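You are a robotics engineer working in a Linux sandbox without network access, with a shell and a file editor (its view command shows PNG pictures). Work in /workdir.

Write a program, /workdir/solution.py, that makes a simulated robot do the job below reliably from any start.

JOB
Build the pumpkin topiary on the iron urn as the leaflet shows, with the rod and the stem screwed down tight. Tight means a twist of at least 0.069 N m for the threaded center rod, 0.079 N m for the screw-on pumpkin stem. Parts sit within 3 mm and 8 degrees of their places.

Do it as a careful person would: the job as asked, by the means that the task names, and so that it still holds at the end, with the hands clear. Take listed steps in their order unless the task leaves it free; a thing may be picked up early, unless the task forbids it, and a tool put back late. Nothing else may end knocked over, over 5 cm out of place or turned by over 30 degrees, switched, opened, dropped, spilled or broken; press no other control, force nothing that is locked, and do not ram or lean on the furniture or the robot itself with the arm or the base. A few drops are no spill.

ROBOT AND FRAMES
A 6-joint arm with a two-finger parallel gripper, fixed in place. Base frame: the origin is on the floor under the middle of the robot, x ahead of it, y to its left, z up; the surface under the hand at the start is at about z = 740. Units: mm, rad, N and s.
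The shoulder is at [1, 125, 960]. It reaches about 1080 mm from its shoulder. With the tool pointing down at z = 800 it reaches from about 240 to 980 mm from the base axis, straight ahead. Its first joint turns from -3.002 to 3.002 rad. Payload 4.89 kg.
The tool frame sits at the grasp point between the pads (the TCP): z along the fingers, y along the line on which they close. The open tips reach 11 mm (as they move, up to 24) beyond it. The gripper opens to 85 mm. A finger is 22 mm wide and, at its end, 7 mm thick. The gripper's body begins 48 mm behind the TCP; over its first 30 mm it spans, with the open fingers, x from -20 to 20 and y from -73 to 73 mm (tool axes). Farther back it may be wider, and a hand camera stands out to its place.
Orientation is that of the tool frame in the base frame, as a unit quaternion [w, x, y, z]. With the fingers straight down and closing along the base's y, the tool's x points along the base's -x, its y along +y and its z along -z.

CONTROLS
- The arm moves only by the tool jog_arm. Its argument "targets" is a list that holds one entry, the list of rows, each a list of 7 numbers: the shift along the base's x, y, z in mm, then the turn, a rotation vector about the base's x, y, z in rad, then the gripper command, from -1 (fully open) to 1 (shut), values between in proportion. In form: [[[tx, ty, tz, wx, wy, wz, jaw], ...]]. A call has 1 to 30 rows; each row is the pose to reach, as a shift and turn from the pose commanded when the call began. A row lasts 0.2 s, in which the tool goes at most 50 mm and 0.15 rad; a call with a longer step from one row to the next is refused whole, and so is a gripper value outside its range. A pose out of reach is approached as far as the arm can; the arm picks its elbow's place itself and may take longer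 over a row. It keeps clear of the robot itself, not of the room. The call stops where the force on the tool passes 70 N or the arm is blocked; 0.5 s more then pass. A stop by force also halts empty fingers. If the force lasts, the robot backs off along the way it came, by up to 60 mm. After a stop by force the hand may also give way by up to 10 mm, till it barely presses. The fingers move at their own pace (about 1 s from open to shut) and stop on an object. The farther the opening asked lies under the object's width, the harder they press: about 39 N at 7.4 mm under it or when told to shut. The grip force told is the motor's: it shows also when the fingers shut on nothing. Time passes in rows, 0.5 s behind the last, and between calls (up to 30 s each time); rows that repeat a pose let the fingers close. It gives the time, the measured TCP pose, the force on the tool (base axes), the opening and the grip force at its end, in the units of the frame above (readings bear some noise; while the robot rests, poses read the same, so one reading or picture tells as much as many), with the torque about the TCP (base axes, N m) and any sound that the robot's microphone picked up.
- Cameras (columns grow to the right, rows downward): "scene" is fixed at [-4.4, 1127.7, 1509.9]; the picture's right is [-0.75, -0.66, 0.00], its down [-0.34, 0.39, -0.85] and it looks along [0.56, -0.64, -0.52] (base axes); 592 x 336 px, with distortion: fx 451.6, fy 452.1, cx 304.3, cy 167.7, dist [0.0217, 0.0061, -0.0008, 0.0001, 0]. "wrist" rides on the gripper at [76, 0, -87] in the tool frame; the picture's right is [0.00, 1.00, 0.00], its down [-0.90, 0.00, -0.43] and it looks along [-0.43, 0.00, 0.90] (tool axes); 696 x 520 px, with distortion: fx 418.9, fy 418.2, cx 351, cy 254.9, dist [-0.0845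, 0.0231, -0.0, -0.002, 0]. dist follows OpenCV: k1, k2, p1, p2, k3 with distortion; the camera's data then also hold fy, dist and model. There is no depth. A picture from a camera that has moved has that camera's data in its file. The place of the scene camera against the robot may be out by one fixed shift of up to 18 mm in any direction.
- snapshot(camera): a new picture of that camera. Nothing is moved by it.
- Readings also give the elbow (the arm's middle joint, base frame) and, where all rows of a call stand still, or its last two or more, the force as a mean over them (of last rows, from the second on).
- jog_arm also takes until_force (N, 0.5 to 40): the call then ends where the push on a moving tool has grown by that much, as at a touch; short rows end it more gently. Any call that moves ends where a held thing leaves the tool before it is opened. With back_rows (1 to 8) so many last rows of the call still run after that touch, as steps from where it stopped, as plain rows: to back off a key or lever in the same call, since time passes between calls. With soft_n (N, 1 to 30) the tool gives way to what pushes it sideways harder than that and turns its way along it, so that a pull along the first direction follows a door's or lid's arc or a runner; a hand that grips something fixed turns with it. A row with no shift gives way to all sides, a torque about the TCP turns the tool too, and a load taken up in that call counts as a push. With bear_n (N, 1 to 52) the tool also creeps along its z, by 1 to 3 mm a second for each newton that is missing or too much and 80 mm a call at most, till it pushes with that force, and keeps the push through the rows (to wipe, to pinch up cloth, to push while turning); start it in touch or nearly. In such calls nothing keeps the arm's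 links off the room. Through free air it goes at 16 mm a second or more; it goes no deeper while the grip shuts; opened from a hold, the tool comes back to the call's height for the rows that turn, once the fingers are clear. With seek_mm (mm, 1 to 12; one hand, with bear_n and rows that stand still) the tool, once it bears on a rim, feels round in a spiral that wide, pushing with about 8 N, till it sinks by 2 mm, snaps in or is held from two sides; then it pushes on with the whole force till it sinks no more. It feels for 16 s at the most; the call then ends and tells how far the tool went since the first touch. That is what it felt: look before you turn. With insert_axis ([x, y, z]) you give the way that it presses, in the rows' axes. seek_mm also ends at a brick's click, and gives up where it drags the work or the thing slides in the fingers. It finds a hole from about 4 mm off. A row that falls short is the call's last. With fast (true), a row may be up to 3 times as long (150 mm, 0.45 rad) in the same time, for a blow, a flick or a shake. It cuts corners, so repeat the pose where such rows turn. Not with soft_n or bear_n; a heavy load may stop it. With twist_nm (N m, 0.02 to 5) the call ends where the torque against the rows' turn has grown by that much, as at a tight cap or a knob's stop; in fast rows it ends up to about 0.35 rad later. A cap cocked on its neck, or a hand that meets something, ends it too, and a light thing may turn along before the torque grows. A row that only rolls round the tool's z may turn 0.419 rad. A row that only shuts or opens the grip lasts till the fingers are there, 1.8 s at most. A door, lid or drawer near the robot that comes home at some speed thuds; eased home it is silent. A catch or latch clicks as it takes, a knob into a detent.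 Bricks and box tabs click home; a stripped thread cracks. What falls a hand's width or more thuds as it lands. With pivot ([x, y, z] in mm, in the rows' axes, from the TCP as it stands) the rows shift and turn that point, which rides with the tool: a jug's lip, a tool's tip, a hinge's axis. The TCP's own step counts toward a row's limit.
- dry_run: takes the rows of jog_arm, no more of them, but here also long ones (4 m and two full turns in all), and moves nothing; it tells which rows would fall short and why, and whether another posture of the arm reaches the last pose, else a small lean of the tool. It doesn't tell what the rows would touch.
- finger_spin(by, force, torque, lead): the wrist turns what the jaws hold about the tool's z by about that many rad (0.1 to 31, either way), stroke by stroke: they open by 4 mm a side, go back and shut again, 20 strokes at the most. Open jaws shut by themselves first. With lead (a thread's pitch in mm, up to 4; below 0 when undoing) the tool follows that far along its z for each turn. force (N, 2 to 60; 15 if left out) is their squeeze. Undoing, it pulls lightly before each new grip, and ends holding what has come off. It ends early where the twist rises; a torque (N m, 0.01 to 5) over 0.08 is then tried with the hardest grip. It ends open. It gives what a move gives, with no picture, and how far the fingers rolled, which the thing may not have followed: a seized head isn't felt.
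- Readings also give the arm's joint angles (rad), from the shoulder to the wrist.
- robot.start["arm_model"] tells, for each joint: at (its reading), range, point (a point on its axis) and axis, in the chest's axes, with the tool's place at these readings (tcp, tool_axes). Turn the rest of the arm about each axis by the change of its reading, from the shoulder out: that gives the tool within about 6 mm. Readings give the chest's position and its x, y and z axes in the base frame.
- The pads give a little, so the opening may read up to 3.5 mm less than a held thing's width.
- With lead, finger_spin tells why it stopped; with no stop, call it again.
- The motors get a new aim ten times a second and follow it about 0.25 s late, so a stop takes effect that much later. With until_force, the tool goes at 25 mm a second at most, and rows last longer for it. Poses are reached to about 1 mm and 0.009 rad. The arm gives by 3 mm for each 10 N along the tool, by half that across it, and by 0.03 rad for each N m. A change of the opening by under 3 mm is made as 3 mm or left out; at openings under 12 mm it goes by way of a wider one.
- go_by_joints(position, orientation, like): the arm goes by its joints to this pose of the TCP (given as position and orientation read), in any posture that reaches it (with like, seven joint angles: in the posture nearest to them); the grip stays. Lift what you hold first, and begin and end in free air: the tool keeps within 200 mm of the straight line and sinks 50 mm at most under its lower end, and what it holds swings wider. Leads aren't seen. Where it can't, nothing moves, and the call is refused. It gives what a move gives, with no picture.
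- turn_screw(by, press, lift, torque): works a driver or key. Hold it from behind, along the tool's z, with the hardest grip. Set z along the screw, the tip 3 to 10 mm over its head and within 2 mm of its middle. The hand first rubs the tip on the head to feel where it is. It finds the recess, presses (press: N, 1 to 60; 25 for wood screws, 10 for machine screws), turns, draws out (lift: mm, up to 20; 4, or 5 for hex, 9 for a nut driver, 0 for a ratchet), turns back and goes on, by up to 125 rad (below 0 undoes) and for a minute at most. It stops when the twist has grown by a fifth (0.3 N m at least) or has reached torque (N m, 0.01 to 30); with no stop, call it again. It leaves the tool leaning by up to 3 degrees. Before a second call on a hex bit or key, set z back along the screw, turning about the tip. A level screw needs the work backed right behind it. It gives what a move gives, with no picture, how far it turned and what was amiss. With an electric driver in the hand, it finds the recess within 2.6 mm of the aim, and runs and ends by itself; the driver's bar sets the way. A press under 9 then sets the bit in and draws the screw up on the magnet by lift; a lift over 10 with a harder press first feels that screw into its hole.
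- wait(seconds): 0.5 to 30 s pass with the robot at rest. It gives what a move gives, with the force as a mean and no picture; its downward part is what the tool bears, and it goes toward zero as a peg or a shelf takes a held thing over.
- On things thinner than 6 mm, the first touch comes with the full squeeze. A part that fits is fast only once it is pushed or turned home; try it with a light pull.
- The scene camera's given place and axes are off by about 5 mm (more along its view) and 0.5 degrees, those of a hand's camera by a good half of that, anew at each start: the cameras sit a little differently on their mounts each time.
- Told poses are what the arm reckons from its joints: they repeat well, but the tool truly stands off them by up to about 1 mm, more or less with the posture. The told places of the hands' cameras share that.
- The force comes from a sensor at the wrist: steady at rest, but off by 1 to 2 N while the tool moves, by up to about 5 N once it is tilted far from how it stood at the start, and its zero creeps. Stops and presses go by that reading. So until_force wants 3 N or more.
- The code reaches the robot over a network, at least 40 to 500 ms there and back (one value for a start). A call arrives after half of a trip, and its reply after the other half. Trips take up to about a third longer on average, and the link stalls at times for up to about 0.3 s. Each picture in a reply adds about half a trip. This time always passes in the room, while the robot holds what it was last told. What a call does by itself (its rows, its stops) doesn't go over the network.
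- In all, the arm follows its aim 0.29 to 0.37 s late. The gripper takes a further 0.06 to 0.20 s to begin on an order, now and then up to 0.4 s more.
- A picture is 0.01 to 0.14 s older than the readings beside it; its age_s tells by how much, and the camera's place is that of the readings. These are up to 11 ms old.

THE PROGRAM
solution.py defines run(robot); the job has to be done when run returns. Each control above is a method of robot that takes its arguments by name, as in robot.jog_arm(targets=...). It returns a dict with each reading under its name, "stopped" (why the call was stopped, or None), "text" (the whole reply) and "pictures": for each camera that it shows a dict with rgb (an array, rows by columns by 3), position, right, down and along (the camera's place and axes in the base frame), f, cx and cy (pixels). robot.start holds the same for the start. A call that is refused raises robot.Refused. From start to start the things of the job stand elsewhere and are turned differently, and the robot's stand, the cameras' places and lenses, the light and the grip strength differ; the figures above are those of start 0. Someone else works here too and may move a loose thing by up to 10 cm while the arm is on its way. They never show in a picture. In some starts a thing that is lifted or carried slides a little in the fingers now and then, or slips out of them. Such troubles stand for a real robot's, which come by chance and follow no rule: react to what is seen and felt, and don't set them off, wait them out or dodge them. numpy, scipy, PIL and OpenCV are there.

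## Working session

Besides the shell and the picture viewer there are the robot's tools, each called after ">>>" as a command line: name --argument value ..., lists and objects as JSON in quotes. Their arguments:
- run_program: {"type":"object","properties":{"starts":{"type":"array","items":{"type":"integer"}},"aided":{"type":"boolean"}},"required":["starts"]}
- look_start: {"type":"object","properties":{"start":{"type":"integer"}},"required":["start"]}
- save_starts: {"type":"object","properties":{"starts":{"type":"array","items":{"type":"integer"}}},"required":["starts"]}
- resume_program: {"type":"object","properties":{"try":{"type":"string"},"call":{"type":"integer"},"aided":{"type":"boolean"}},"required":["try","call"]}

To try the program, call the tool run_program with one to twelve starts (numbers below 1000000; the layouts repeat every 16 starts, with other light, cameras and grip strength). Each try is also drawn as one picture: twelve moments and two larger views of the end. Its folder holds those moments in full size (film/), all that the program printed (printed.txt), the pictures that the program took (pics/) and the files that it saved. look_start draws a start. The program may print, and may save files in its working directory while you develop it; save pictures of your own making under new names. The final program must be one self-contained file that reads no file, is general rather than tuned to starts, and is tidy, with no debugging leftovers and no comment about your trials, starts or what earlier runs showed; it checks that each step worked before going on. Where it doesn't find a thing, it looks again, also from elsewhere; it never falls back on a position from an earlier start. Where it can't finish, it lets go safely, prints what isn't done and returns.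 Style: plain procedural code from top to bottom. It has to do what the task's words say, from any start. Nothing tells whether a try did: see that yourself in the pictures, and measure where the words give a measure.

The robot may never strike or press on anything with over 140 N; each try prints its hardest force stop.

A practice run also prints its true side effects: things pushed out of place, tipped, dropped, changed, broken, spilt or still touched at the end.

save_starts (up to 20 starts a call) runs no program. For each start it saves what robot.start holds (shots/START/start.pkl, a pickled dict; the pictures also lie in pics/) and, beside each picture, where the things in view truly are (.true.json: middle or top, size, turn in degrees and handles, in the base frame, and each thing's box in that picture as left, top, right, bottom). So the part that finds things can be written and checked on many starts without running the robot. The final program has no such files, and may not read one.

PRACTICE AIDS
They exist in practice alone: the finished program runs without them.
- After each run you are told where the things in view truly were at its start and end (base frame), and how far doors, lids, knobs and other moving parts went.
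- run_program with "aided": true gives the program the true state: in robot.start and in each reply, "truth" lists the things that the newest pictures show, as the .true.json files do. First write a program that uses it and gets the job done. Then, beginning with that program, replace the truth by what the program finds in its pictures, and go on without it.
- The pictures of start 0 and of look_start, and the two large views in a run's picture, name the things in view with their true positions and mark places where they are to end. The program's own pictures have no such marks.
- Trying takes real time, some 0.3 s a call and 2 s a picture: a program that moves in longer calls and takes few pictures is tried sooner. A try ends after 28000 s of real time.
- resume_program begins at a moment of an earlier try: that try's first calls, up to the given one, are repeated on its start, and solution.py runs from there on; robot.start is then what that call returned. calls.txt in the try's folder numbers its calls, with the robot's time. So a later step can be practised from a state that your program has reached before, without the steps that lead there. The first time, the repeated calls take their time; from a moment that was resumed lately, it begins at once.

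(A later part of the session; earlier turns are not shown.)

```bash
cd /workdir && cat src/60_build.py
```

```text
# ---------------------------------------------------------------- building

TIGHT = {"rod": 0.069, "stem": 0.079}
SPARE_TWIST = 0.045  # aimed for on top of that
FREE_TWIST = 0.04  # a thread that still runs takes less
CREEP_STEP = 0.04
THREAD_LENGTH, PITCH = 6.0, 1.0
FIRST_TURN = 0.9  # made in the grip in which the part was set on its thread


def carry_over(name):
    """Carries the held part to just over the tip that it goes onto; gives the tool's rotation."""
    def mounting():
        R = choose_mounting(name, state.held)
        if R is None:
            raise Setback(f"the {NAME[name]} can't be mounted in this grip")
        return R

    tilt = np.clip(upright_tilt(state.held.axis), -0.3, 0.55)
    check_hold(look_at_urn(heading_of(np.cross(mounting()[:, 1], -UP)), tilt))
    R = mounting()
    travel(mounting_places(name, state.held, R)[2], R)
    for count in range(4):
        shift = check_hold(look())
        R = stand_up(state.held, R)
        if line(mounting_places(name, state.held, R)[1], R, step=4, until_force=6):
            raise Setback("the hand met something over the urn")
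        if shift < 1.2:
            break
    return R


def sink_to(z, R, step, spread):
    """Lowers the tool, going on from where it has been pushed aside; where it sticks, feels round that far."""
    stuck_at, offsets = None, []
    for _ in range(30):
        p = tool_pose()[0]
        if p[2] < z + 2 or not line(p + (z - p[2]) * UP, R, step=step, until_force=5):
            return True
        check_grip(state.held.name)
        if stuck_at is None or tool_pose()[0][2] < stuck_at[2] - 2:
            stuck_at = tool_pose()[0]
            push = heading_of(state.reply["contact_force"] - state.held.free_force)
            offsets = [np.zeros(3), *(spread * level(push + np.radians([0, 60, -60, 120, -120, 180])))]
        if not offsets:
            break
        offset = offsets.pop(0)
        if offset.any():
            line(stuck_at + offset + 3 * UP, R, step=1, until_force=5)
    return False


def note_if_on_rod(view, name):
    """Notes the part as mounted if the view from above shows its colour all round the rod."""
    radius, height = SIZE[name]
    ring = seat_of(name) + height * UP + np.linspace(12, 0.75 * radius, 4)[:, None, None] * CIRCLE
    if np.mean(sample(likeness(view, name), to_pixels(view, ring)) > 0.5) > 0.6:
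        state.mounted.append(name)
        note(name, pose_at(seat_of(name)))


def thread_on(name):
    """Lowers a pumpkin or collar down the rod onto its seat."""
    R = carry_over(name)
    seat, over, above = mounting_places(name, state.held, R)
    state.held.free_force = np.array(state.reply["contact_force"])
    if not (sink_to(over[2] - HOVER - 20, R, 2.5, 2.0) and sink_to(seat[2] + 9, R, 5, 0.7)
            and line(tool_pose()[0] - 17 * UP, R, step=1.5, until_force=4)):
        line(tool_pose()[0] * [1, 1, 0] + above[2] * UP, R, step=5, until_force=8)
        raise Setback(f"the {NAME[name]} did not go down the rod onto its seat")
    release()
    line(above, R)
    view = look()
    note_if_on_rod(view, name)
    if name not in state.mounted:
        raise Setback(f"the {NAME[name]} is not on the rod")
    find_urn(view)


def arc(axis, angle, pitch=0.0, step=0.135):
    """Tool poses for a clockwise turn about an upright axis, from where the tool is."""
    p, R = tool_pose()
    angles = np.linspace(0, angle, 2 + int(abs(angle) / step))[1:]
    return [(axis + turn @ (p - axis) - pitch * a / (2 * np.pi) * UP, turn @ R)
            for a, turn in zip(angles, turn_matrix(np.outer(-angles, UP)))]


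def set_on_thread(name):
    """Sets the rod or the stem on its stud, proves the hold by a light pull and starts the thread."""
    R = carry_over(name)
    over = mounting_places(name, state.held, R)[1]
    for offset in (*np.zeros((2, 3)), *(2.8 * level(heading_of(R[:, 0]) + np.radians([0, 180, 60, 240, 120, 300])))):
        line(over + offset - (HOVER - 4) * UP, R, step=2, until_force=5)
        line(over + offset - (HOVER + 9) * UP, R, step=1, until_force=4)
        line(tool_pose()[0] - 4 * UP, R, step=0.7, until_force=5)
        pulled = line(tool_pose()[0] + 5 * UP, R, step=0.7, until_force=4)
        check_grip(name)
        if pulled:
            break
    else:
        line(over, R)
        raise Setback(f"the {NAME[name]} did not take the thread")
    poses = arc(held_pose().foot, FIRST_TURN, PITCH)
    q, slack = inverse(*map(np.array, zip(*poses)))
    free = (slack > 0) & (clearance(q, hand_balls(GRIP[name][0]), ["urn", *state.mounted]) > 5)
    follow(poses[:np.cumprod(free).sum()])
    release()
    state.mounted.append(name)
    note(name, pose_at(seat_of(name)))
    rise(55)


def choose_stroke(name, pose):
    """The heading and tilt in which to grip the part, and how far the hand can turn from there."""
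    options = []
    for tilt in np.radians([0, -6, -12, -20, -30, 12, 30]):
        R = lean(HEADINGS, tilt)
        p, hand = grip_place(name, pose, R), hand_balls(GRIP[name][0] + 16)
        free = rate_poses([p, p - THREAD_LENGTH * UP], R, hand, ["urn", *state.mounted])[0] > 5
        turns = free_turns(free) * (rate_poses([p + 45 * UP], R, hand, ["urn", *state.mounted])[0] > 5)
        options.append((turns.max() - 4 * abs(tilt), HEADINGS[np.argmax(turns)], tilt, turns.max()))
    _, heading, tilt, sweep = max(options)
    if sweep < 0.5:
        raise Setback(f"no room to turn the {NAME[name]}")
    return heading, tilt, sweep


def twist():
    return state.reply["ft_torque"][2]


def creep(name, axis, room, at_rest):
    """Turns on in small steps while there is a twist and it is short of the aim; gives the twist."""
    twists = [0.0] * 3
    for count in range(int(min(room, 0.9) / CREEP_STEP)):
        (to, _), = arc(axis, CREEP_STEP)
        send([(to - tool_pose()[0], -CREEP_STEP * UP)])
        twists.append(twist() - at_rest)
        recent = np.mean(twists[-3:])
        if recent > TIGHT[name] + SPARE_TWIST or (count > 2 and recent < FREE_TWIST):
            break
    return np.mean(twists[-3:])


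def screw_tight(name):
    """Screws the part down in strokes until its twist is well over what counts as tight."""
    width = GRIP[name][0] + 16
    set_jaws(width)
    for _ in range(3):
        raised = pose_at(seat_of(name) + (THREAD_LENGTH - PITCH * state.turned / (2 * np.pi)) * UP)
        heading, tilt, sweep = choose_stroke(name, raised)
        R = lean(heading, tilt)
        travel(grip_place(name, raised, R) + 45 * UP, R)
        if find_urn(look()) < 6:
            break
    axis = seat_of(name)

    def stroke_pose(angle):
        left = np.clip(THREAD_LENGTH - PITCH * state.turned / (2 * np.pi), 0, None)
        R = lean(heading - angle, tilt)
        return grip_place(name, pose_at(axis + left * UP), R), R

    def turn_to(angle, step, **options):
        angles = np.linspace(turn_made(), angle, 2 + int(abs(angle - turn_made()) / step))[1:]
        return follow([stroke_pose(a) for a in angles], **options)

    def turn_made():
        return (heading - heading_of(np.cross(tool_pose()[1][:, 1], -UP)) + 0.2) % (2 * np.pi) - 0.2

    if line(*stroke_pose(0), step=5, until_force=6):
        raise Setback(f"the hand met something on its way down to the {NAME[name]}")
    snug, twists, full_turn = False, [], 2 * np.pi * THREAD_LENGTH / PITCH
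    while state.turned < 2 * full_turn and len(twists) < 4 and max(twists, default=0) < TIGHT[name] + SPARE_TWIST:
        if turn_made() > sweep - 0.45:
            turn_to(0, 0.135)
        at_rest, begun = twist(), turn_made()
        set_jaws(0)
        check_grip(name)
        if snug:
            reached = creep(name, axis, sweep - begun, at_rest)
            snug = reached > FREE_TWIST
            twists = twists + [reached] if snug else []
        else:
            near_end = state.turned + sweep - begun > full_turn - 1.5
            snug = bool(turn_to(sweep, 0.09 if near_end else 0.135, twist_nm=0.06))
        state.turned += turn_made() - begun
        set_jaws(width)
    rise(60)
    if max(twists, default=0) < TIGHT[name] + SPARE_TWIST / 3:
        raise Setback(f"the {NAME[name]} does not get tight")
    if state.turned < 0.6 * full_turn:
        raise Setback(f"the {NAME[name]} jams before it is down")


def mount(name):
    if name in STACK and name not in state.things and not state.held:  # lost: it may have slid down the rod
        note_if_on_rod(look_at_urn(tilt=np.radians(9)), name)
    if name not in state.mounted:
        if not state.held:
            fetch(name)
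        if name in STACK:
            thread_on(name)
        else:
            set_on_thread(name)
            state.turned = FIRST_TURN
    if name not in STACK:
        screw_tight(name)


def clear_the_way(name):
    """Moves the part now, should it be out of reach once the parts before it are mounted."""
    for _ in range(3):
        if can_take_in_turn(name, locate(name), False) or choose_grip(name, state.things[name], False) is None:
            return
        shift_part(name)


def recover():
    """After a setback: draws back, and sets down what has failed twice in the same grip."""
    state.reply = state.robot.wait(seconds=1.5)
    if state.held and state.reply["opening"] > 5:
        state.held.setbacks += 1
        rise(30)
        if state.held.setbacks > (3 if state.held.name == "rod" else 1):
            put_down()
    else:
        release()
        rise(LIFT)


def attempt(step, *arguments):
    """Does a step and tells whether it worked."""
    try:
        step(*arguments)
    except (Setback, state.robot.Refused) as setback:
        print(f"setback: {setback}")
        return False
    return True


def persist(step, *arguments):
    """Does a step, tries it again after setbacks, and tells whether it worked in the end."""
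    for _ in range(10):
        if attempt(step, *arguments):
            return True
        attempt(recover)
    return False


def begin(robot):
    picture = robot.start["pictures"]["wrist"]
    state.robot, state.reply, state.arm = robot, robot.start, read_arm(robot.start)
    state.jaw, state.held, state.leaflet, state.tint = -1.0, None, None, None
    state.things, state.mounted, state.handled = {}, [], set()
    state.random = np.random.default_rng(0)
    middles, radii = body_balls(joints()[None], present_hand())
    state.start_room = np.vstack([200 * CIRCLE, *(middles[0] + np.multiply.outer(CIRCLE[::6], radii + 20).swapaxes(1, 2))])[:, :2]
    state.table_map, state.paper_map = np.zeros((2, *GRID.shape[:2]), bool)
    view = make_view(picture)
    state.mount = np.concatenate([(view.place - tool_pose()[0]) @ view.axes, np.zeros(3)])


def run(robot):
    begin(robot)
    to_do = list(PARTS)
    if persist(survey) and persist(calibrate):
        for name in PARTS[1:]:
            persist(clear_the_way, name)
        while to_do and persist(mount, to_do[0]):
            to_do.pop(0)
    if state.held:
        attempt(put_down)
    rise(100)
    if to_do:
        print("not done:", ", ".join(NAME[name] for name in to_do))
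```

```bash
cd /workdir && cat src/20_plan.py src/30_see.py
```

```text
# ---------------------------------------------------------------- keeping clear

LEAFLET_WIDTH, LEAFLET_HEIGHT, LEAFLET_DEPTH = 420.0, 268.0, 200.0
LEAFLET_SLOPE = np.radians(64)


def posts(name):
    """The room that a thing takes up, as upright cylinders (x, y, radius, top)."""
    thing = state.things[name]
    radius, height = SIZE[name]
    x, y, z = thing.foot
    if name == "urn":
        return [(x, y, radius, z + height - 4), (x, y, 56, z + 14)]
    if is_upright(thing):
        return [(x, y, radius + (2 if name == "rod" else 0), z + height)]
    return [(bx, by, r, bz + r) for bx, by, bz, r in part_balls(name, thing.foot, thing.axis)]


def room_round(name, pose):
    """The gap between a part and the thing nearest to it, and the way from that thing to the part."""
    balls = part_balls(name, pose.foot, pose.axis)
    others = np.array([post for other in state.things if other != name for post in posts(other)])
    gaps = np.linalg.norm(balls[:, None, :2] - others[:, :2], axis=-1) - balls[:, 3:] - others[:, 2]
    nearest = others[np.argmin(gaps.min(0))]
    return gaps.min(), unit((middle_of(name, pose) - nearest[:3]) * [1, 1, 0])


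def may_lean(name, pose):
    """Whether the part has come down so near something that it may lean on it."""
    stored = name == "rod" and is_upright(pose)
    return name in state.handled and not stored and room_round(name, pose)[0] < 10


def body_balls(q, hand):
    """Middles and radii of the balls that stand for hand, wrist and forearm."""
    p, R, at_elbow, fore_end, corner = forward(q)
    wrist = p - state.arm.hand * R[..., 2]
    links = [corner + s * (wrist - corner) for s in (-0.2, 0.2, 0.6)]
    links += [fore_end + s * (corner - fore_end) for s in (-0.15, 0.15, 0.45, 0.75)]
    links += [fore_end + s * (at_elbow - fore_end) for s in (0.1, 0.2, 0.3, 0.42, 0.55, 0.7)]
    middles = np.concatenate([p[:, None] + hand[:, :3] @ R.transpose(0, 2, 1), np.stack(links, 1)], 1)
    return middles, np.concatenate([hand[:, 3], np.full(len(links), 46.0)])


def leaflet_gap(points):
    """The distance of points from the leaflet, a wedge on the table."""
    if state.leaflet is None:
        return np.where(np.hypot(points[..., 0], points[..., 1]) > 500, points[..., 2] - TABLE_Z - LEAFLET_HEIGHT, 999)
    middle, back = state.leaflet
    offset = points - middle
    depth, height = offset @ back, offset[..., 2]
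    beside = np.abs(offset @ np.cross(UP, back)) - LEAFLET_WIDTH / 2
    face = np.max([height * np.cos(LEAFLET_SLOPE) - depth * np.sin(LEAFLET_SLOPE), -depth,
                   height - LEAFLET_HEIGHT, depth - LEAFLET_DEPTH], 0)
    return np.hypot(np.maximum(face, 0), np.maximum(beside, 0)) + np.minimum(np.maximum(face, beside), 0)


def clearance(q, hand, skip=()):
    """For each row of joint angles, the least gap between the robot and the room.

    The things named in skip may come near the hand, though not near the arm.
    """
    middles, radii = body_balls(np.atleast_2d(q), hand)
    gaps = middles[..., 2] - TABLE_Z - radii
    if skip:  # to grip, the fingertips go down to the table
        gaps[:, :len(hand)] += np.where(hand[:, 2] > -30, 60, 0)
    gaps = np.minimum(gaps, leaflet_gap(middles) - radii - 4)
    inside = -(middles[..., :2] @ state.room[:, :2].T + state.room[:, 2]).max(-1)
    gaps = np.minimum(gaps, inside - radii - 10)
    for name in state.things:
        first = len(hand) if name in skip else 0
        for x, y, radius, top in posts(name):
            out = np.hypot(middles[:, first:, 0] - x, middles[:, first:, 1] - y) - radius
            over = middles[:, first:, 2] - top
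            gap = np.hypot(np.maximum(out, 0), np.maximum(over, 0)) + np.minimum(np.maximum(out, over), 0)
            gaps[:, first:] = np.minimum(gaps[:, first:], gap - radii[first:])
    return gaps.min(1)


def present_hand():
    """The balls of the hand as it is now, with what it holds."""
    balls = hand_balls(state.reply["opening"])
    if state.held:
        balls = np.vstack([balls, part_balls(state.held.name, state.held.foot, state.held.axis)])
    return balls


def travel_cost(a, b):
    return np.linalg.norm((b - a) * [700, 600, 400, 250, 250, 100], axis=-1)


def between(a, b, step=18.0):
    return np.linspace(a, b, 2 + int(travel_cost(a, b) / step))


def way_points(q):
    """Joint angles of poses above this one, also drawn in toward the robot and less tilted."""
    p, R = forward(q)[:2]
    inward = -unit((p - state.arm.base) * [1, 1, 0])
    upright = turn_matrix(np.cross(R[:, 2], -UP)) @ R
    places = np.array([p + rise * UP + pull * inward for rise in (0, 50, 120, 200, 280, 360) for pull in (0, 60, 160, 320)])
    found = [inverse(places, np.broadcast_to(turned, (len(places), 3, 3))) for turned in (R, upright)]
    return np.vstack([angles[slack > 0] for angles, slack in found])


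def find_route(start, goal):
    """The shortest chain of way points from start to goal that keeps clear.

    Near its ends the way may be as tight as they are. If there is none, more way points are
    drawn at random and less room will do.
    """
    hand = present_hand()
    ends = np.array([start, goal])
    end_gaps = clearance(ends, hand)

    def is_clear(a, b):
        path = between(a, b)
        needed = end_gaps - 1.5 + 0.15 * travel_cost(path[:, None], ends)
        return (clearance(path, hand) >= np.minimum(needed.min(1), margin)).all()

    nodes = np.vstack([way_points(start), way_points(goal)])
    for margin in (25, 15, 4):
        usable = np.vstack([ends, nodes[clearance(nodes, hand) > margin]])
        cost = travel_cost(usable[:, None], usable) + 20
        for _ in range(500):
            before = dijkstra(cost, indices=0, return_predecessors=True)[1]
            if before[1] < 0:
                break
            route = [1]
            while route[0]:
                route.insert(0, before[route[0]])
            blocked = next((step for step in zip(route, route[1:]) if not is_clear(*usable[list(step)])), None)
            if blocked is None:
                return usable[route]
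            cost[blocked] = cost[blocked[::-1]] = np.inf
        drawn = np.repeat(ends, 40, 0) + state.random.normal(0, [0.15, 0.2, 0.3, 0.4, 0.4, 0.6], (80, 6))
        nodes = np.vstack([nodes, np.clip(drawn, JOINT_LOW, JOINT_HIGH)])
    raise Setback("no clear way for the arm")


def rate_poses(points, R, hand, skip=()):
    """For tool rotations R, each to be taken through the poses points[0], points[1] ...:
    the least clearance (far below zero if out of reach) and a cost of the posture."""
    q, slack = inverse(np.asarray(points), np.broadcast_to(R, (len(points), *R.shape)))
    slack = slack.min(0)
    gap = np.full(len(R), -999.0)
    reached = slack > 0
    if reached.any():
        gap[reached] = np.min([clearance(stage[reached], hand, skip) for stage in q], 0)
    cost = 60 * np.maximum(0.2 - slack, 0) + 0.004 * travel_cost(joints(), q[-1])
    return gap, cost


# ---------------------------------------------------------------- moving

def joints():
    return np.array(state.reply["joint angles"])[[0, 1, 3, 4, 5, 6]]


def tool_pose():
    w, x, y, z = state.reply["orientation"]
    return np.array(state.reply["position"], float), Rotation.from_quat([x, y, z, w]).as_matrix()


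def held_pose(in_hand=None):
    """The pose of the held part in the base frame."""
    in_hand = in_hand or state.held
    p, R = tool_pose()
    return pose_at(p + R @ in_hand.foot, R @ in_hand.axis)


def send(rows, **options):
    """One call of jog_arm; rows are (shift, turn) from the commanded pose."""
    targets = [[*map(float, shift), *map(float, turn), float(state.jaw)] for shift, turn in rows]
    state.reply = state.robot.jog_arm(targets=[targets], **options)
    return state.reply["stopped"]


def follow(poses, **options):
    """Goes through the tool poses, one a row, and tells why it stopped early, if it did."""
    p, R = tool_pose()
    while poses:
        count = min(len(poses), 16)
        rows = [(to - p, turn_vector(to_R @ R.T)) for to, to_R in poses[:count]]
        p, R = poses[count - 1]
        poses = poses[count:]
        stopped = send(rows if poses else rows + rows[-1:], **options)
        if stopped:
            return stopped
        if np.linalg.norm(tool_pose()[0] - p) > 8:
            return "the arm fell short"
    return None


def line(goal, goal_R=None, step=30.0, **options):
    """Moves the tool in a straight line."""
    p, R = tool_pose()
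    turn = np.zeros(3) if goal_R is None else turn_vector(goal_R @ R.T)
    count = 1 + int(max(np.linalg.norm(goal - p) / step, np.linalg.norm(turn) / 0.12))
    return follow([(p + s * (goal - p), turn_matrix(s * turn) @ R) for s in np.arange(1, count + 1) / count], **options)


def poses_along(a, b):
    """Tool poses, one a row, on the straight way between two sets of joint angles."""
    path = between(a, b, 5.0)
    p, R = forward(path)[:2]
    steps = np.maximum(np.linalg.norm(np.diff(p, axis=0), axis=1) / 42,
                       Rotation.from_matrix(R[1:] @ R[:-1].transpose(0, 2, 1)).magnitude() / 0.13)
    done = np.concatenate([[0], np.cumsum(steps)])
    marks = np.linspace(0, done[-1], 2 + int(done[-1]))[1:]
    return list(zip(*forward(np.column_stack([np.interp(marks, done, angles) for angles in path.T]))[:2]))


def travel(goal, goal_R):
    """Moves the tool to a pose by a clear route, halting at its corners."""
    q, slack = inverse(goal, goal_R)
    if slack < -0.03:
        raise Setback("the pose is out of reach")
    route = find_route(joints(), q)
    legs = [poses_along(a, b) for a, b in zip(route, route[1:])]
    stopped = follow([pose for leg in legs for pose in leg + leg[-1:]][:-2] + [(goal, goal_R)])
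    if stopped:
        raise Setback(f"stopped on the way ({stopped})")


def set_jaws(opening):
    """Drives the jaws toward an opening (0 grips with full force) and gives the opening reached."""
    state.jaw = float(np.clip(1 - 2 * opening / FULL_OPENING, -1, 1))
    send([(np.zeros(3), np.zeros(3))] * 2)
    return state.reply["opening"]


# ---------------------------------------------------------------- pictures

def to_pixels(view, points):
    local = (np.asarray(points, float) - view.place) @ view.axes
    return view.focus * local[..., :2] / np.maximum(local[..., 2:], 1e-3) + view.middle


def to_rays(view, pixels):
    flat = (np.reshape(pixels, (-1, 2)) - view.middle) / view.focus
    return unit(np.column_stack([flat, np.ones(len(flat))]) @ view.axes.T)


def to_level(view, pixels, z):
    """Where the rays through these pixels meet the level z."""
    rays = to_rays(view, pixels)
    return view.place + rays * ((z - view.place[2]) / np.minimum(rays[:, 2:], -1e-3))


def sample(image, pixels, outside=0.0):
    return map_coordinates(image, [pixels[..., 1], pixels[..., 0]], order=1, cval=outside, output=float)


def disc(radius):
    return cv2.getStructuringElement(cv2.MORPH_ELLIPSE, (2 * int(radius) + 1,) * 2)


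def table_tint(red, blue, light):
    """The table's tint: the greenest of the tints that fill a good part of the picture."""
    lit = (light > np.percentile(light, 90) - 0.7) & (blue > -0.4)
    counts, red_edges, blue_edges = np.histogram2d(red[lit], blue[lit], 100, [(-0.5, 0.5)] * 2)
    counts = cv2.GaussianBlur(counts, (0, 0), 1.2)
    peaks = np.argwhere((counts == cv2.dilate(counts, np.ones((5, 5)))) & (counts > 0.15 * counts.max()))
    i, j = peaks[np.argmin(peaks[:, 0])]
    return red_edges[i] + 0.005, blue_edges[j] + 0.005


def make_view(picture, tint=None):
    """A picture without distortion, its camera, and each pixel's redness, blueness and lightness.

    All three are logarithms, taken against the table, so light and colour cast cancel.
    """
    view = SimpleNamespace(focus=picture["f"], middle=np.array([picture["cx"], picture["cy"]]))
    view.place = np.array(picture["position"], float)
    view.axes = np.column_stack([picture["right"], picture["down"], picture["along"]])
    lens, ideal = (np.array([[view.focus, 0, picture["cx"]], [0, fy, picture["cy"]], [0, 0, 1.0]])
                   for fy in (picture["fy"], view.focus))
    maps = cv2.initUndistortRectifyMap(lens, np.array(picture["dist"], float), None, ideal,
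                                       picture["rgb"].shape[1::-1], cv2.CV_32FC1)
    view.rgb = cv2.remap(picture["rgb"].astype(np.float32), *maps, cv2.INTER_LINEAR, borderMode=cv2.BORDER_REPLICATE)
    logs = np.log(cv2.GaussianBlur(view.rgb, (0, 0), 0.8) + 8)
    red, blue, light = logs[..., 0] - logs[..., 1], logs[..., 2] - logs[..., 1], logs[..., 1]
    view.tint = tint or table_tint(red, blue, light)
    view.red, view.blue = red - view.tint[0], blue - view.tint[1]
    alike = (np.abs(view.red) < 0.045) & (np.abs(view.blue) < 0.08) & (light > np.percentile(light, 90) - 1.0)
    view.light = light - (np.median(light[alike]) if alike.mean() > 0.02 else np.percentile(light, 80))
    view.table = cv2.medianBlur((alike & (view.light > -0.6)).astype(np.uint8), 5)
    view.hidden = np.zeros(light.shape, bool)
    return view


def colour_mask(view, name):
    red, blue, light = view.red, view.blue, view.light
    if name in ("orange", "red"):
        mask = red > 0.42
    elif name in ("green", "urn"):
        mask = (blue < -0.28) & (red < 0.14)
    elif name == "blue":
        mask = blue > 0.2
    elif name == "white":
        mask = (red > 0.06) & (red < 0.18) & (blue > -0.1) & (blue < 0.15) & (light > -0.6)
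    elif name == "holder":
        mask = (red > 0.18) & (red < 0.42) & (blue < -0.12) & (light > -0.6)
    else:
        mask = (red > 0.15) & (red < 0.5) & (blue < -0.08) & (light < -0.55)
    return cv2.morphologyEx((mask & ~view.hidden).astype(np.uint8), cv2.MORPH_OPEN, disc(1))


# For each thing: redness and blueness, the height of its coloured part, and that part's
# area seen from above and from the side.
LOOKS = {
    "urn": (0.04, -0.52, 72, 5500, 0), "holder": (0.26, -0.23, 28, 3600, 1500),
    "orange": (0.68, -0.44, 22, 2500, 2000), "green": (-0.14, -0.55, 5, 2200, 400),
    "white": (0.11, 0.03, 19, 1850, 1500), "red": (1.04, -0.17, 5, 1750, 350),
    "blue": (-0.04, 0.42, 16, 1300, 1050), "stem": (0.27, -0.17, 11, 560, 480),
}


def blobs(view, name):
    """Patches of this thing's colour and size that lie on the table, best first."""
    red, blue, height, top_area, side_area = LOOKS[name]
    count, labels, stats, _ = cv2.connectedComponentsWithStats(colour_mask(view, name))
    found = []
    for label in 1 + np.flatnonzero(stats[1:, cv2.CC_STAT_AREA] >= 12):
        left, top, width, depth = stats[label, :4]
        pixels = np.argwhere(labels[top:top + depth, left:left + width] == label)[:, ::-1] + [left, top]
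        hull = cv2.convexHull(pixels.astype(np.int32))[:, 0]
        moments = cv2.moments(hull)
        if moments["m00"] == 0:
            continue
        point = to_level(view, np.array([moments["m10"], moments["m01"]]) / moments["m00"], TABLE_Z + height)[0]
        sight = point - view.place
        scale, steep = sight @ view.axes[:, 2] / view.focus, -unit(sight)[2]
        area = (moments["m00"] + (width + depth) * 0.8) * scale ** 2 * (unit(sight) @ view.axes[:, 2])
        flat = name in ("urn", "holder", "green", "red")
        expected = (top_area * steep + side_area * np.sqrt(1 - steep ** 2) if flat
                    else side_area + (top_area - side_area) * steep ** 2)
        size = area / max(expected, 1.0)
        at = pixels[:, 1], pixels[:, 0]
        tint_miss = np.hypot((np.median(view.red[at]) - red) / 0.08, (np.median(view.blue[at]) - blue) / 0.12)
        if not (0.35 < size < 1.7 and tint_miss < (3.5 if red > 0.5 else 1.8) and scale * view.focus < 2500):
            continue
        distance = cv2.distanceTransform(cv2.fillConvexPoly(np.ones(labels.shape, np.uint8), hull, 0), cv2.DIST_L2, 3)
        gap = max(14 if name == "urn" else 5, 2 * scale)
        band = (np.abs(distance * scale - gap - 6) < max(6, scale)) & ~view.hidden
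        around = view.table[band].mean() if band.any() else 0.0
        if around > 0.3:
            found.append(SimpleNamespace(point=point, pixels=pixels, size=size, around=around,
                                         score=around - abs(np.log(size)) - 0.1 * tint_miss))
    return sorted(found, key=lambda blob: -blob.score)
```

```bash
cd /workdir && cat src/32_fit.py src/35_room.py
```

```text
# ---------------------------------------------------------------- fitting outlines

def barrel(radius, height):
    return [[(height * s, radius * r) for low, r in ((0.0, 0.5), (0.07, 0.79), (0.2, 0.92), (0.4, 0.98))
             for s in (low, 1 - low)]]


# Each thing's shape as convex pieces, each given by its rings (height, radius).
# Of the urn only the moss counts; of the rod in its holder, what sticks out.
ROD_TOP, ROD_STUD = [(127.3, 5.9), (130.5, 3.8)], [(130.5, 2.9), (139.2, 2.9), (140.6, 2.0)]
SHAPE = {
    "urn": [[(71.0, 40.8)]],
    "rod": [[(0, 5.9), *ROD_TOP], ROD_STUD], "stored rod": [[(30, 6.1), *ROD_TOP], ROD_STUD],
    "stem": [[(0, 12.3), (4, 10.8)], [(4, 10.8), (9, 9.0)], [(9, 9.0), (16, 8.1)], [(16, 8.1), (31, 7.6)]],
    "orange": barrel(29, 44), "white": barrel(25.3, 38), "blue": barrel(21, 32),
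    "green": [[(0, 21), (3, 28.4), (5, 28.4), (9, 21)]], "red": [[(0, 20), (3, 25.5), (5, 25.5), (9, 20)]],
}
MOUTH = {"orange": [[(44, 8.4)]], "white": [[(38, 8.6)]], "blue": [[(31.7, 8.4)]]}  # the rim of a pumpkin's hole
CIRCLE = level(np.arange(48) * np.pi / 24)
ALONG_TABLE = [[20.0, 0, 0], [0, 20.0, 0]]


def ramp(values, low, high):
    return np.clip((values - low) / (high - low), 0, 1)


def likeness(view, name):
    """How well each pixel has the thing's colour, from 0 to 1."""
    red, blue, light = view.red, view.blue, view.light
    if name in ("orange", "red"):
        return ramp(red, 0.15, 0.6)
    if name in ("green", "urn"):
        return ramp(blue, -0.08, -0.45) * ramp(red, 0.35, 0.2)
    if name == "blue":
        return ramp(blue, 0.0, 0.3)
    if name == "white":
        overexposed = view.rgb[..., 0] > np.maximum(248, view.rgb[..., 1] - 2)
        return np.maximum(ramp(red, 0.01, 0.09), overexposed) * ramp(light, -1.0, -0.4) * ramp(blue, -0.2, -0.08)
    return ramp(red, 0.05, 0.25) * ramp(light, 0.3, -0.3)


def outline(view, rings, pose):
    """The corners of a piece's outline in the picture, and the outward normals of its sides."""
    across = unit(np.cross(pose.axis, [0.6, -0.48, 0.64]))
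    circle = CIRCLE @ [across, np.cross(pose.axis, across), pose.axis]
    pixels = to_pixels(view, np.vstack([pose.foot + s * pose.axis + r * circle for s, r in rings]))
    corners = pixels[cv2.convexHull(pixels.astype(np.float32), returnPoints=False)[:, 0]]
    sides = np.roll(corners, -1, 0) - corners
    return corners, unit(sides[:, ::-1] * [1, -1])


def outside(view, pieces, pose, pixels):
    """How far, in pixels, these pixels lie outside the shape's outline."""
    return np.min([(pixels @ normals.T - dot(corners, normals)).max(1)
                   for corners, normals in (outline(view, rings, pose) for rings in pieces)], 0)


def cover(view, outlines, margin=0):
    """The pixels within any of these convex outlines."""
    mask = np.zeros(view.hidden.shape, np.uint8)
    for corners in outlines:
        cv2.fillConvexPoly(mask, cv2.convexHull(np.clip(corners, -3000, 3000).round().astype(np.int32)), 1)
    return cv2.dilate(mask, disc(margin)) > 0


def silhouette(view, name, pose, margin=0):
    return cover(view, [outline(view, rings, pose)[0] for rings in SHAPE[name]], margin)


def without(view, masks):
    """The view with these parts of it left out."""
    return SimpleNamespace(**vars(view) | {"hidden": np.any([view.hidden, *masks], 0)})


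def find_edges(view, signal, pieces, pose, reach):
    """Pixels within reach of the outline where the signal falls off outward.

    A signal of several channels may change either way. Also gives how many points of the
    outline were in sight, and how many there are.
    """
    points, normals = [], []
    for rings in pieces:
        corners, side_normals = outline(view, rings, pose)
        closed = np.vstack([corners, corners[:1]])
        along = np.concatenate([[0], np.cumsum(np.linalg.norm(np.diff(closed, axis=0), axis=1))])
        marks = np.linspace(0, along[-1], int(np.clip(along[-1] / 2, 40, 300)), endpoint=False)
        points.append(np.column_stack([np.interp(marks, along, values) for values in closed.T]))
        normals.append(side_normals[np.searchsorted(along, marks, "right") - 1])
    points, normals = np.vstack(points), np.vstack(normals)
    outer = outside(view, pieces, pose, points + normals) > 0.5
    in_sight = outer & (sample(view.hidden.view(np.uint8), points, 1.0) < 0.5)
    offsets = np.arange(-reach - 2, reach + 2.1, 0.5)
    paths = points[in_sight, None] + offsets[:, None] * normals[in_sight, None]
    falls = [-2 * gaussian_filter1d(sample(channel, paths, np.nan), 1.5, axis=1, order=1) for channel in signal]
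    fall = np.nan_to_num(falls[0] if len(falls) == 1 else np.linalg.norm(falls, axis=0))
    fall *= sample(view.hidden.view(np.uint8), paths) < 0.5
    best = np.argmax(fall * np.exp(-0.5 * (offsets / reach) ** 2), 1)
    peak = fall[np.arange(len(best)), best]
    weights = np.maximum(fall - 0.6 * peak[:, None], 0) * (np.abs(np.arange(len(offsets)) - best[:, None]) < 5)
    found = peak > 0.04
    pixels = (weights[found, :, None] * paths[found]).sum(1) / weights[found].sum(1)[:, None]
    return SimpleNamespace(pixels=pixels, in_sight=in_sight.sum(), total=outer.sum())


def edge_signals(view, name, pose, mm, fine):
    """Each outline of the thing, with the signal that falls off across it."""
    if "rod" in name or (name == "stem" and fine):
        return [(SHAPE[name], np.moveaxis(view.rgb, 2, 0) / np.percentile(view.rgb[::4, ::4], 75))]
    alike = likeness(view, name)
    if name not in MOUTH or unit(view.place - pose.foot - SIZE[name][1] * pose.axis) @ pose.axis < 0.3:
        return [(SHAPE[name], [alike])]
    hole = ramp(cv2.dilate(view.light, disc(2.5 / mm)) - view.light, 0.05, 0.4) if name == "white" else -alike
    return [(SHAPE[name], [alike]), (MOUTH[name], [hole])]


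def fit(view, name, guess, shifts, turns=(), reach=10.0):
    """The pose near guess whose outline fits the picture.

    The rows of shifts and turns are the ways in which it may differ, each as long as is likely.
    The result tells which share of the outline is in sight, and which share of that is matched.
    """
    ways = np.array([[*shift, 0, 0, 0] for shift in shifts] + [[0, 0, 0, *turn] for turn in turns] + [[0] * 6])
    half = SHAPE[name][-1][-1][0] / 2 if name not in STACK else SIZE[name][1] / 2
    mm = np.linalg.norm(guess.foot + half * guess.axis - view.place) / view.focus
    rough = max(0.8, (1.0 if name in STACK else 0.3) / mm)  # lobes and leaves make an outline rough

    def posed(amounts):
        change = amounts @ ways
        axis = turn_matrix(change[3:]) @ guess.axis
        return pose_at(guess.foot + change[:3] + half * (guess.axis - axis), axis)

    def misses(amounts):  # the last amount is the blur that widens or narrows the whole outline
        pose = posed(amounts)
        return np.concatenate([outside(view, pieces, pose, found.pixels) - amounts[-1] * blur
                               for (pieces, _), found, blur in zip(signals, edges, (0.7, -0.7))]) / rough

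    amounts, nudges = np.zeros(len(ways)), 0.01 * np.eye(len(ways))
    for stage, band in enumerate((reach, reach / 2, min(reach / 2, 3.0 if name in STACK else 1.5))):
        band = max(band / mm, 3.0)
        signals = edge_signals(view, name, guess, mm, stage == 2)
        edges = [find_edges(view, signal, pieces, posed(amounts), band) for pieces, signal in signals]
        for _ in range(4):
            miss = misses(amounts)
            slope = np.array([misses(amounts + nudge) - miss for nudge in nudges]) / 0.01
            weights = 40 / max(len(miss), 40) / (1 + (miss / max(1.0, band / rough / 4)) ** 2)
            amounts -= np.linalg.solve(slope * weights @ slope.T + np.eye(len(ways)), slope * weights @ miss + amounts)
    pose = posed(amounts)
    pose.edges = edges[0].pixels
    pose.seen = edges[0].in_sight / max(edges[0].total, 1)
    good = np.split(np.abs(misses(amounts)) < 2, [len(pose.edges)])
    pose.match = np.mean([part.sum() / max(found.in_sight, 10) for part, found in zip(good, edges)])
    return pose


# ---------------------------------------------------------------- the room

CELL = 5.0
GRID = np.stack(np.meshgrid(*[np.arange(-1400, 1400, CELL)] * 2, [TABLE_Z], indexing="ij"), -1)[:, :, 0]


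def note_table(view):
    """Adds what the view shows of the table top to the map; the walls lie outside of it."""
    count, labels, stats, _ = cv2.connectedComponentsWithStats(cv2.morphologyEx(view.table, cv2.MORPH_OPEN, disc(3)))
    if count < 2:
        return
    table = labels == 1 + np.argmax(stats[1:, cv2.CC_STAT_AREA])
    paper = colour_mask(view, "white")
    pixels = to_pixels(view, GRID)
    facing = unit(GRID - view.place) @ view.axes[:, 2] > 0.6
    state.table_map |= facing & (sample(table.astype(np.uint8), pixels) > 0.5)
    state.paper_map |= facing & (sample(paper, pixels) > 0.5)
    outline = cv2.convexHull(GRID[state.table_map][:, :2].astype(np.float32))[:, 0]
    state.room = ConvexHull(np.vstack([outline, state.start_room])).equations
    state.table_edges = ConvexHull(outline).equations


def find_leaflet():
    """The middle of the leaflet's lower edge and the way it leans back, or None.

    That edge is as long as the leaflet is wide, with paper behind it and bare table
    before it and at both ends.
    """
    table = state.table_map.astype(np.float32)
    paper = (state.paper_map & ~state.table_map).astype(np.float32)
    size, half = len(table), int(LEAFLET_WIDTH / 2 / CELL)
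    best, best_score = None, 2.2
    for degrees in np.arange(0, 360, 1.5):
        back = level(np.radians(degrees))
        side = np.cross(UP, back)
        warp = np.array([[side[1], back[1], 0], [side[0], back[0], 0]])
        warp[:, 2] = (size / 2) * (1 - warp[:, :2].sum(1))
        bare, white = (cv2.warpAffine(layer, warp, (size, size), flags=cv2.INTER_LINEAR | cv2.WARP_INVERSE_MAP)
                       for layer in (table, paper))

        def mean(layer, depth, width, behind, beside=0):
            return np.roll(cv2.blur(layer, (width, depth)), (-behind, -beside), (0, 1))

        ends = mean(bare, 9, 5, 4, half + 3) + mean(bare, 9, 5, 4, -half - 3)
        score = mean(bare, 5, 2 * half + 1, -3) + mean(white - bare, 5, 2 * half + 1, 2) + ends / 2
        row, column = np.unravel_index(np.argmax(score), score.shape)
        if score[row, column] > best_score:
            best_score = score[row, column]
            best = on_table(CELL * ((row - 0.5 - size / 2) * back + (column - size / 2) * side)), back
    return best


def viewpoint(point, distance, heading=None, tilt=np.radians(17), sight=np.radians(17)):
    """A tool pose, or None, whose camera sees the point from that far, sight off the fingers' line.

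    Heading and tilt are wishes; where tilt equals sight, the camera is straight over the point.
    """
    headings, tilts = (a.ravel() for a in np.meshgrid(HEADINGS[::2], np.radians(np.arange(-42, 49, 6))))
    R = lean(headings, tilts)
    p = point - R @ (CAMERA_MOUNT + distance * np.array([-np.sin(sight), 0, np.cos(sight)]))
    gap, cost = rate_poses([p], R, present_hand())
    cost = cost + 40 * np.abs(tilts - tilt) + np.where(gap > 26, 0, np.inf)
    if heading is not None:
        cost += 40 * np.abs(np.sin((headings - heading) / 2))
    best = np.argmin(cost)
    return (p[best], R[best]) if np.isfinite(cost[best]) else None
```

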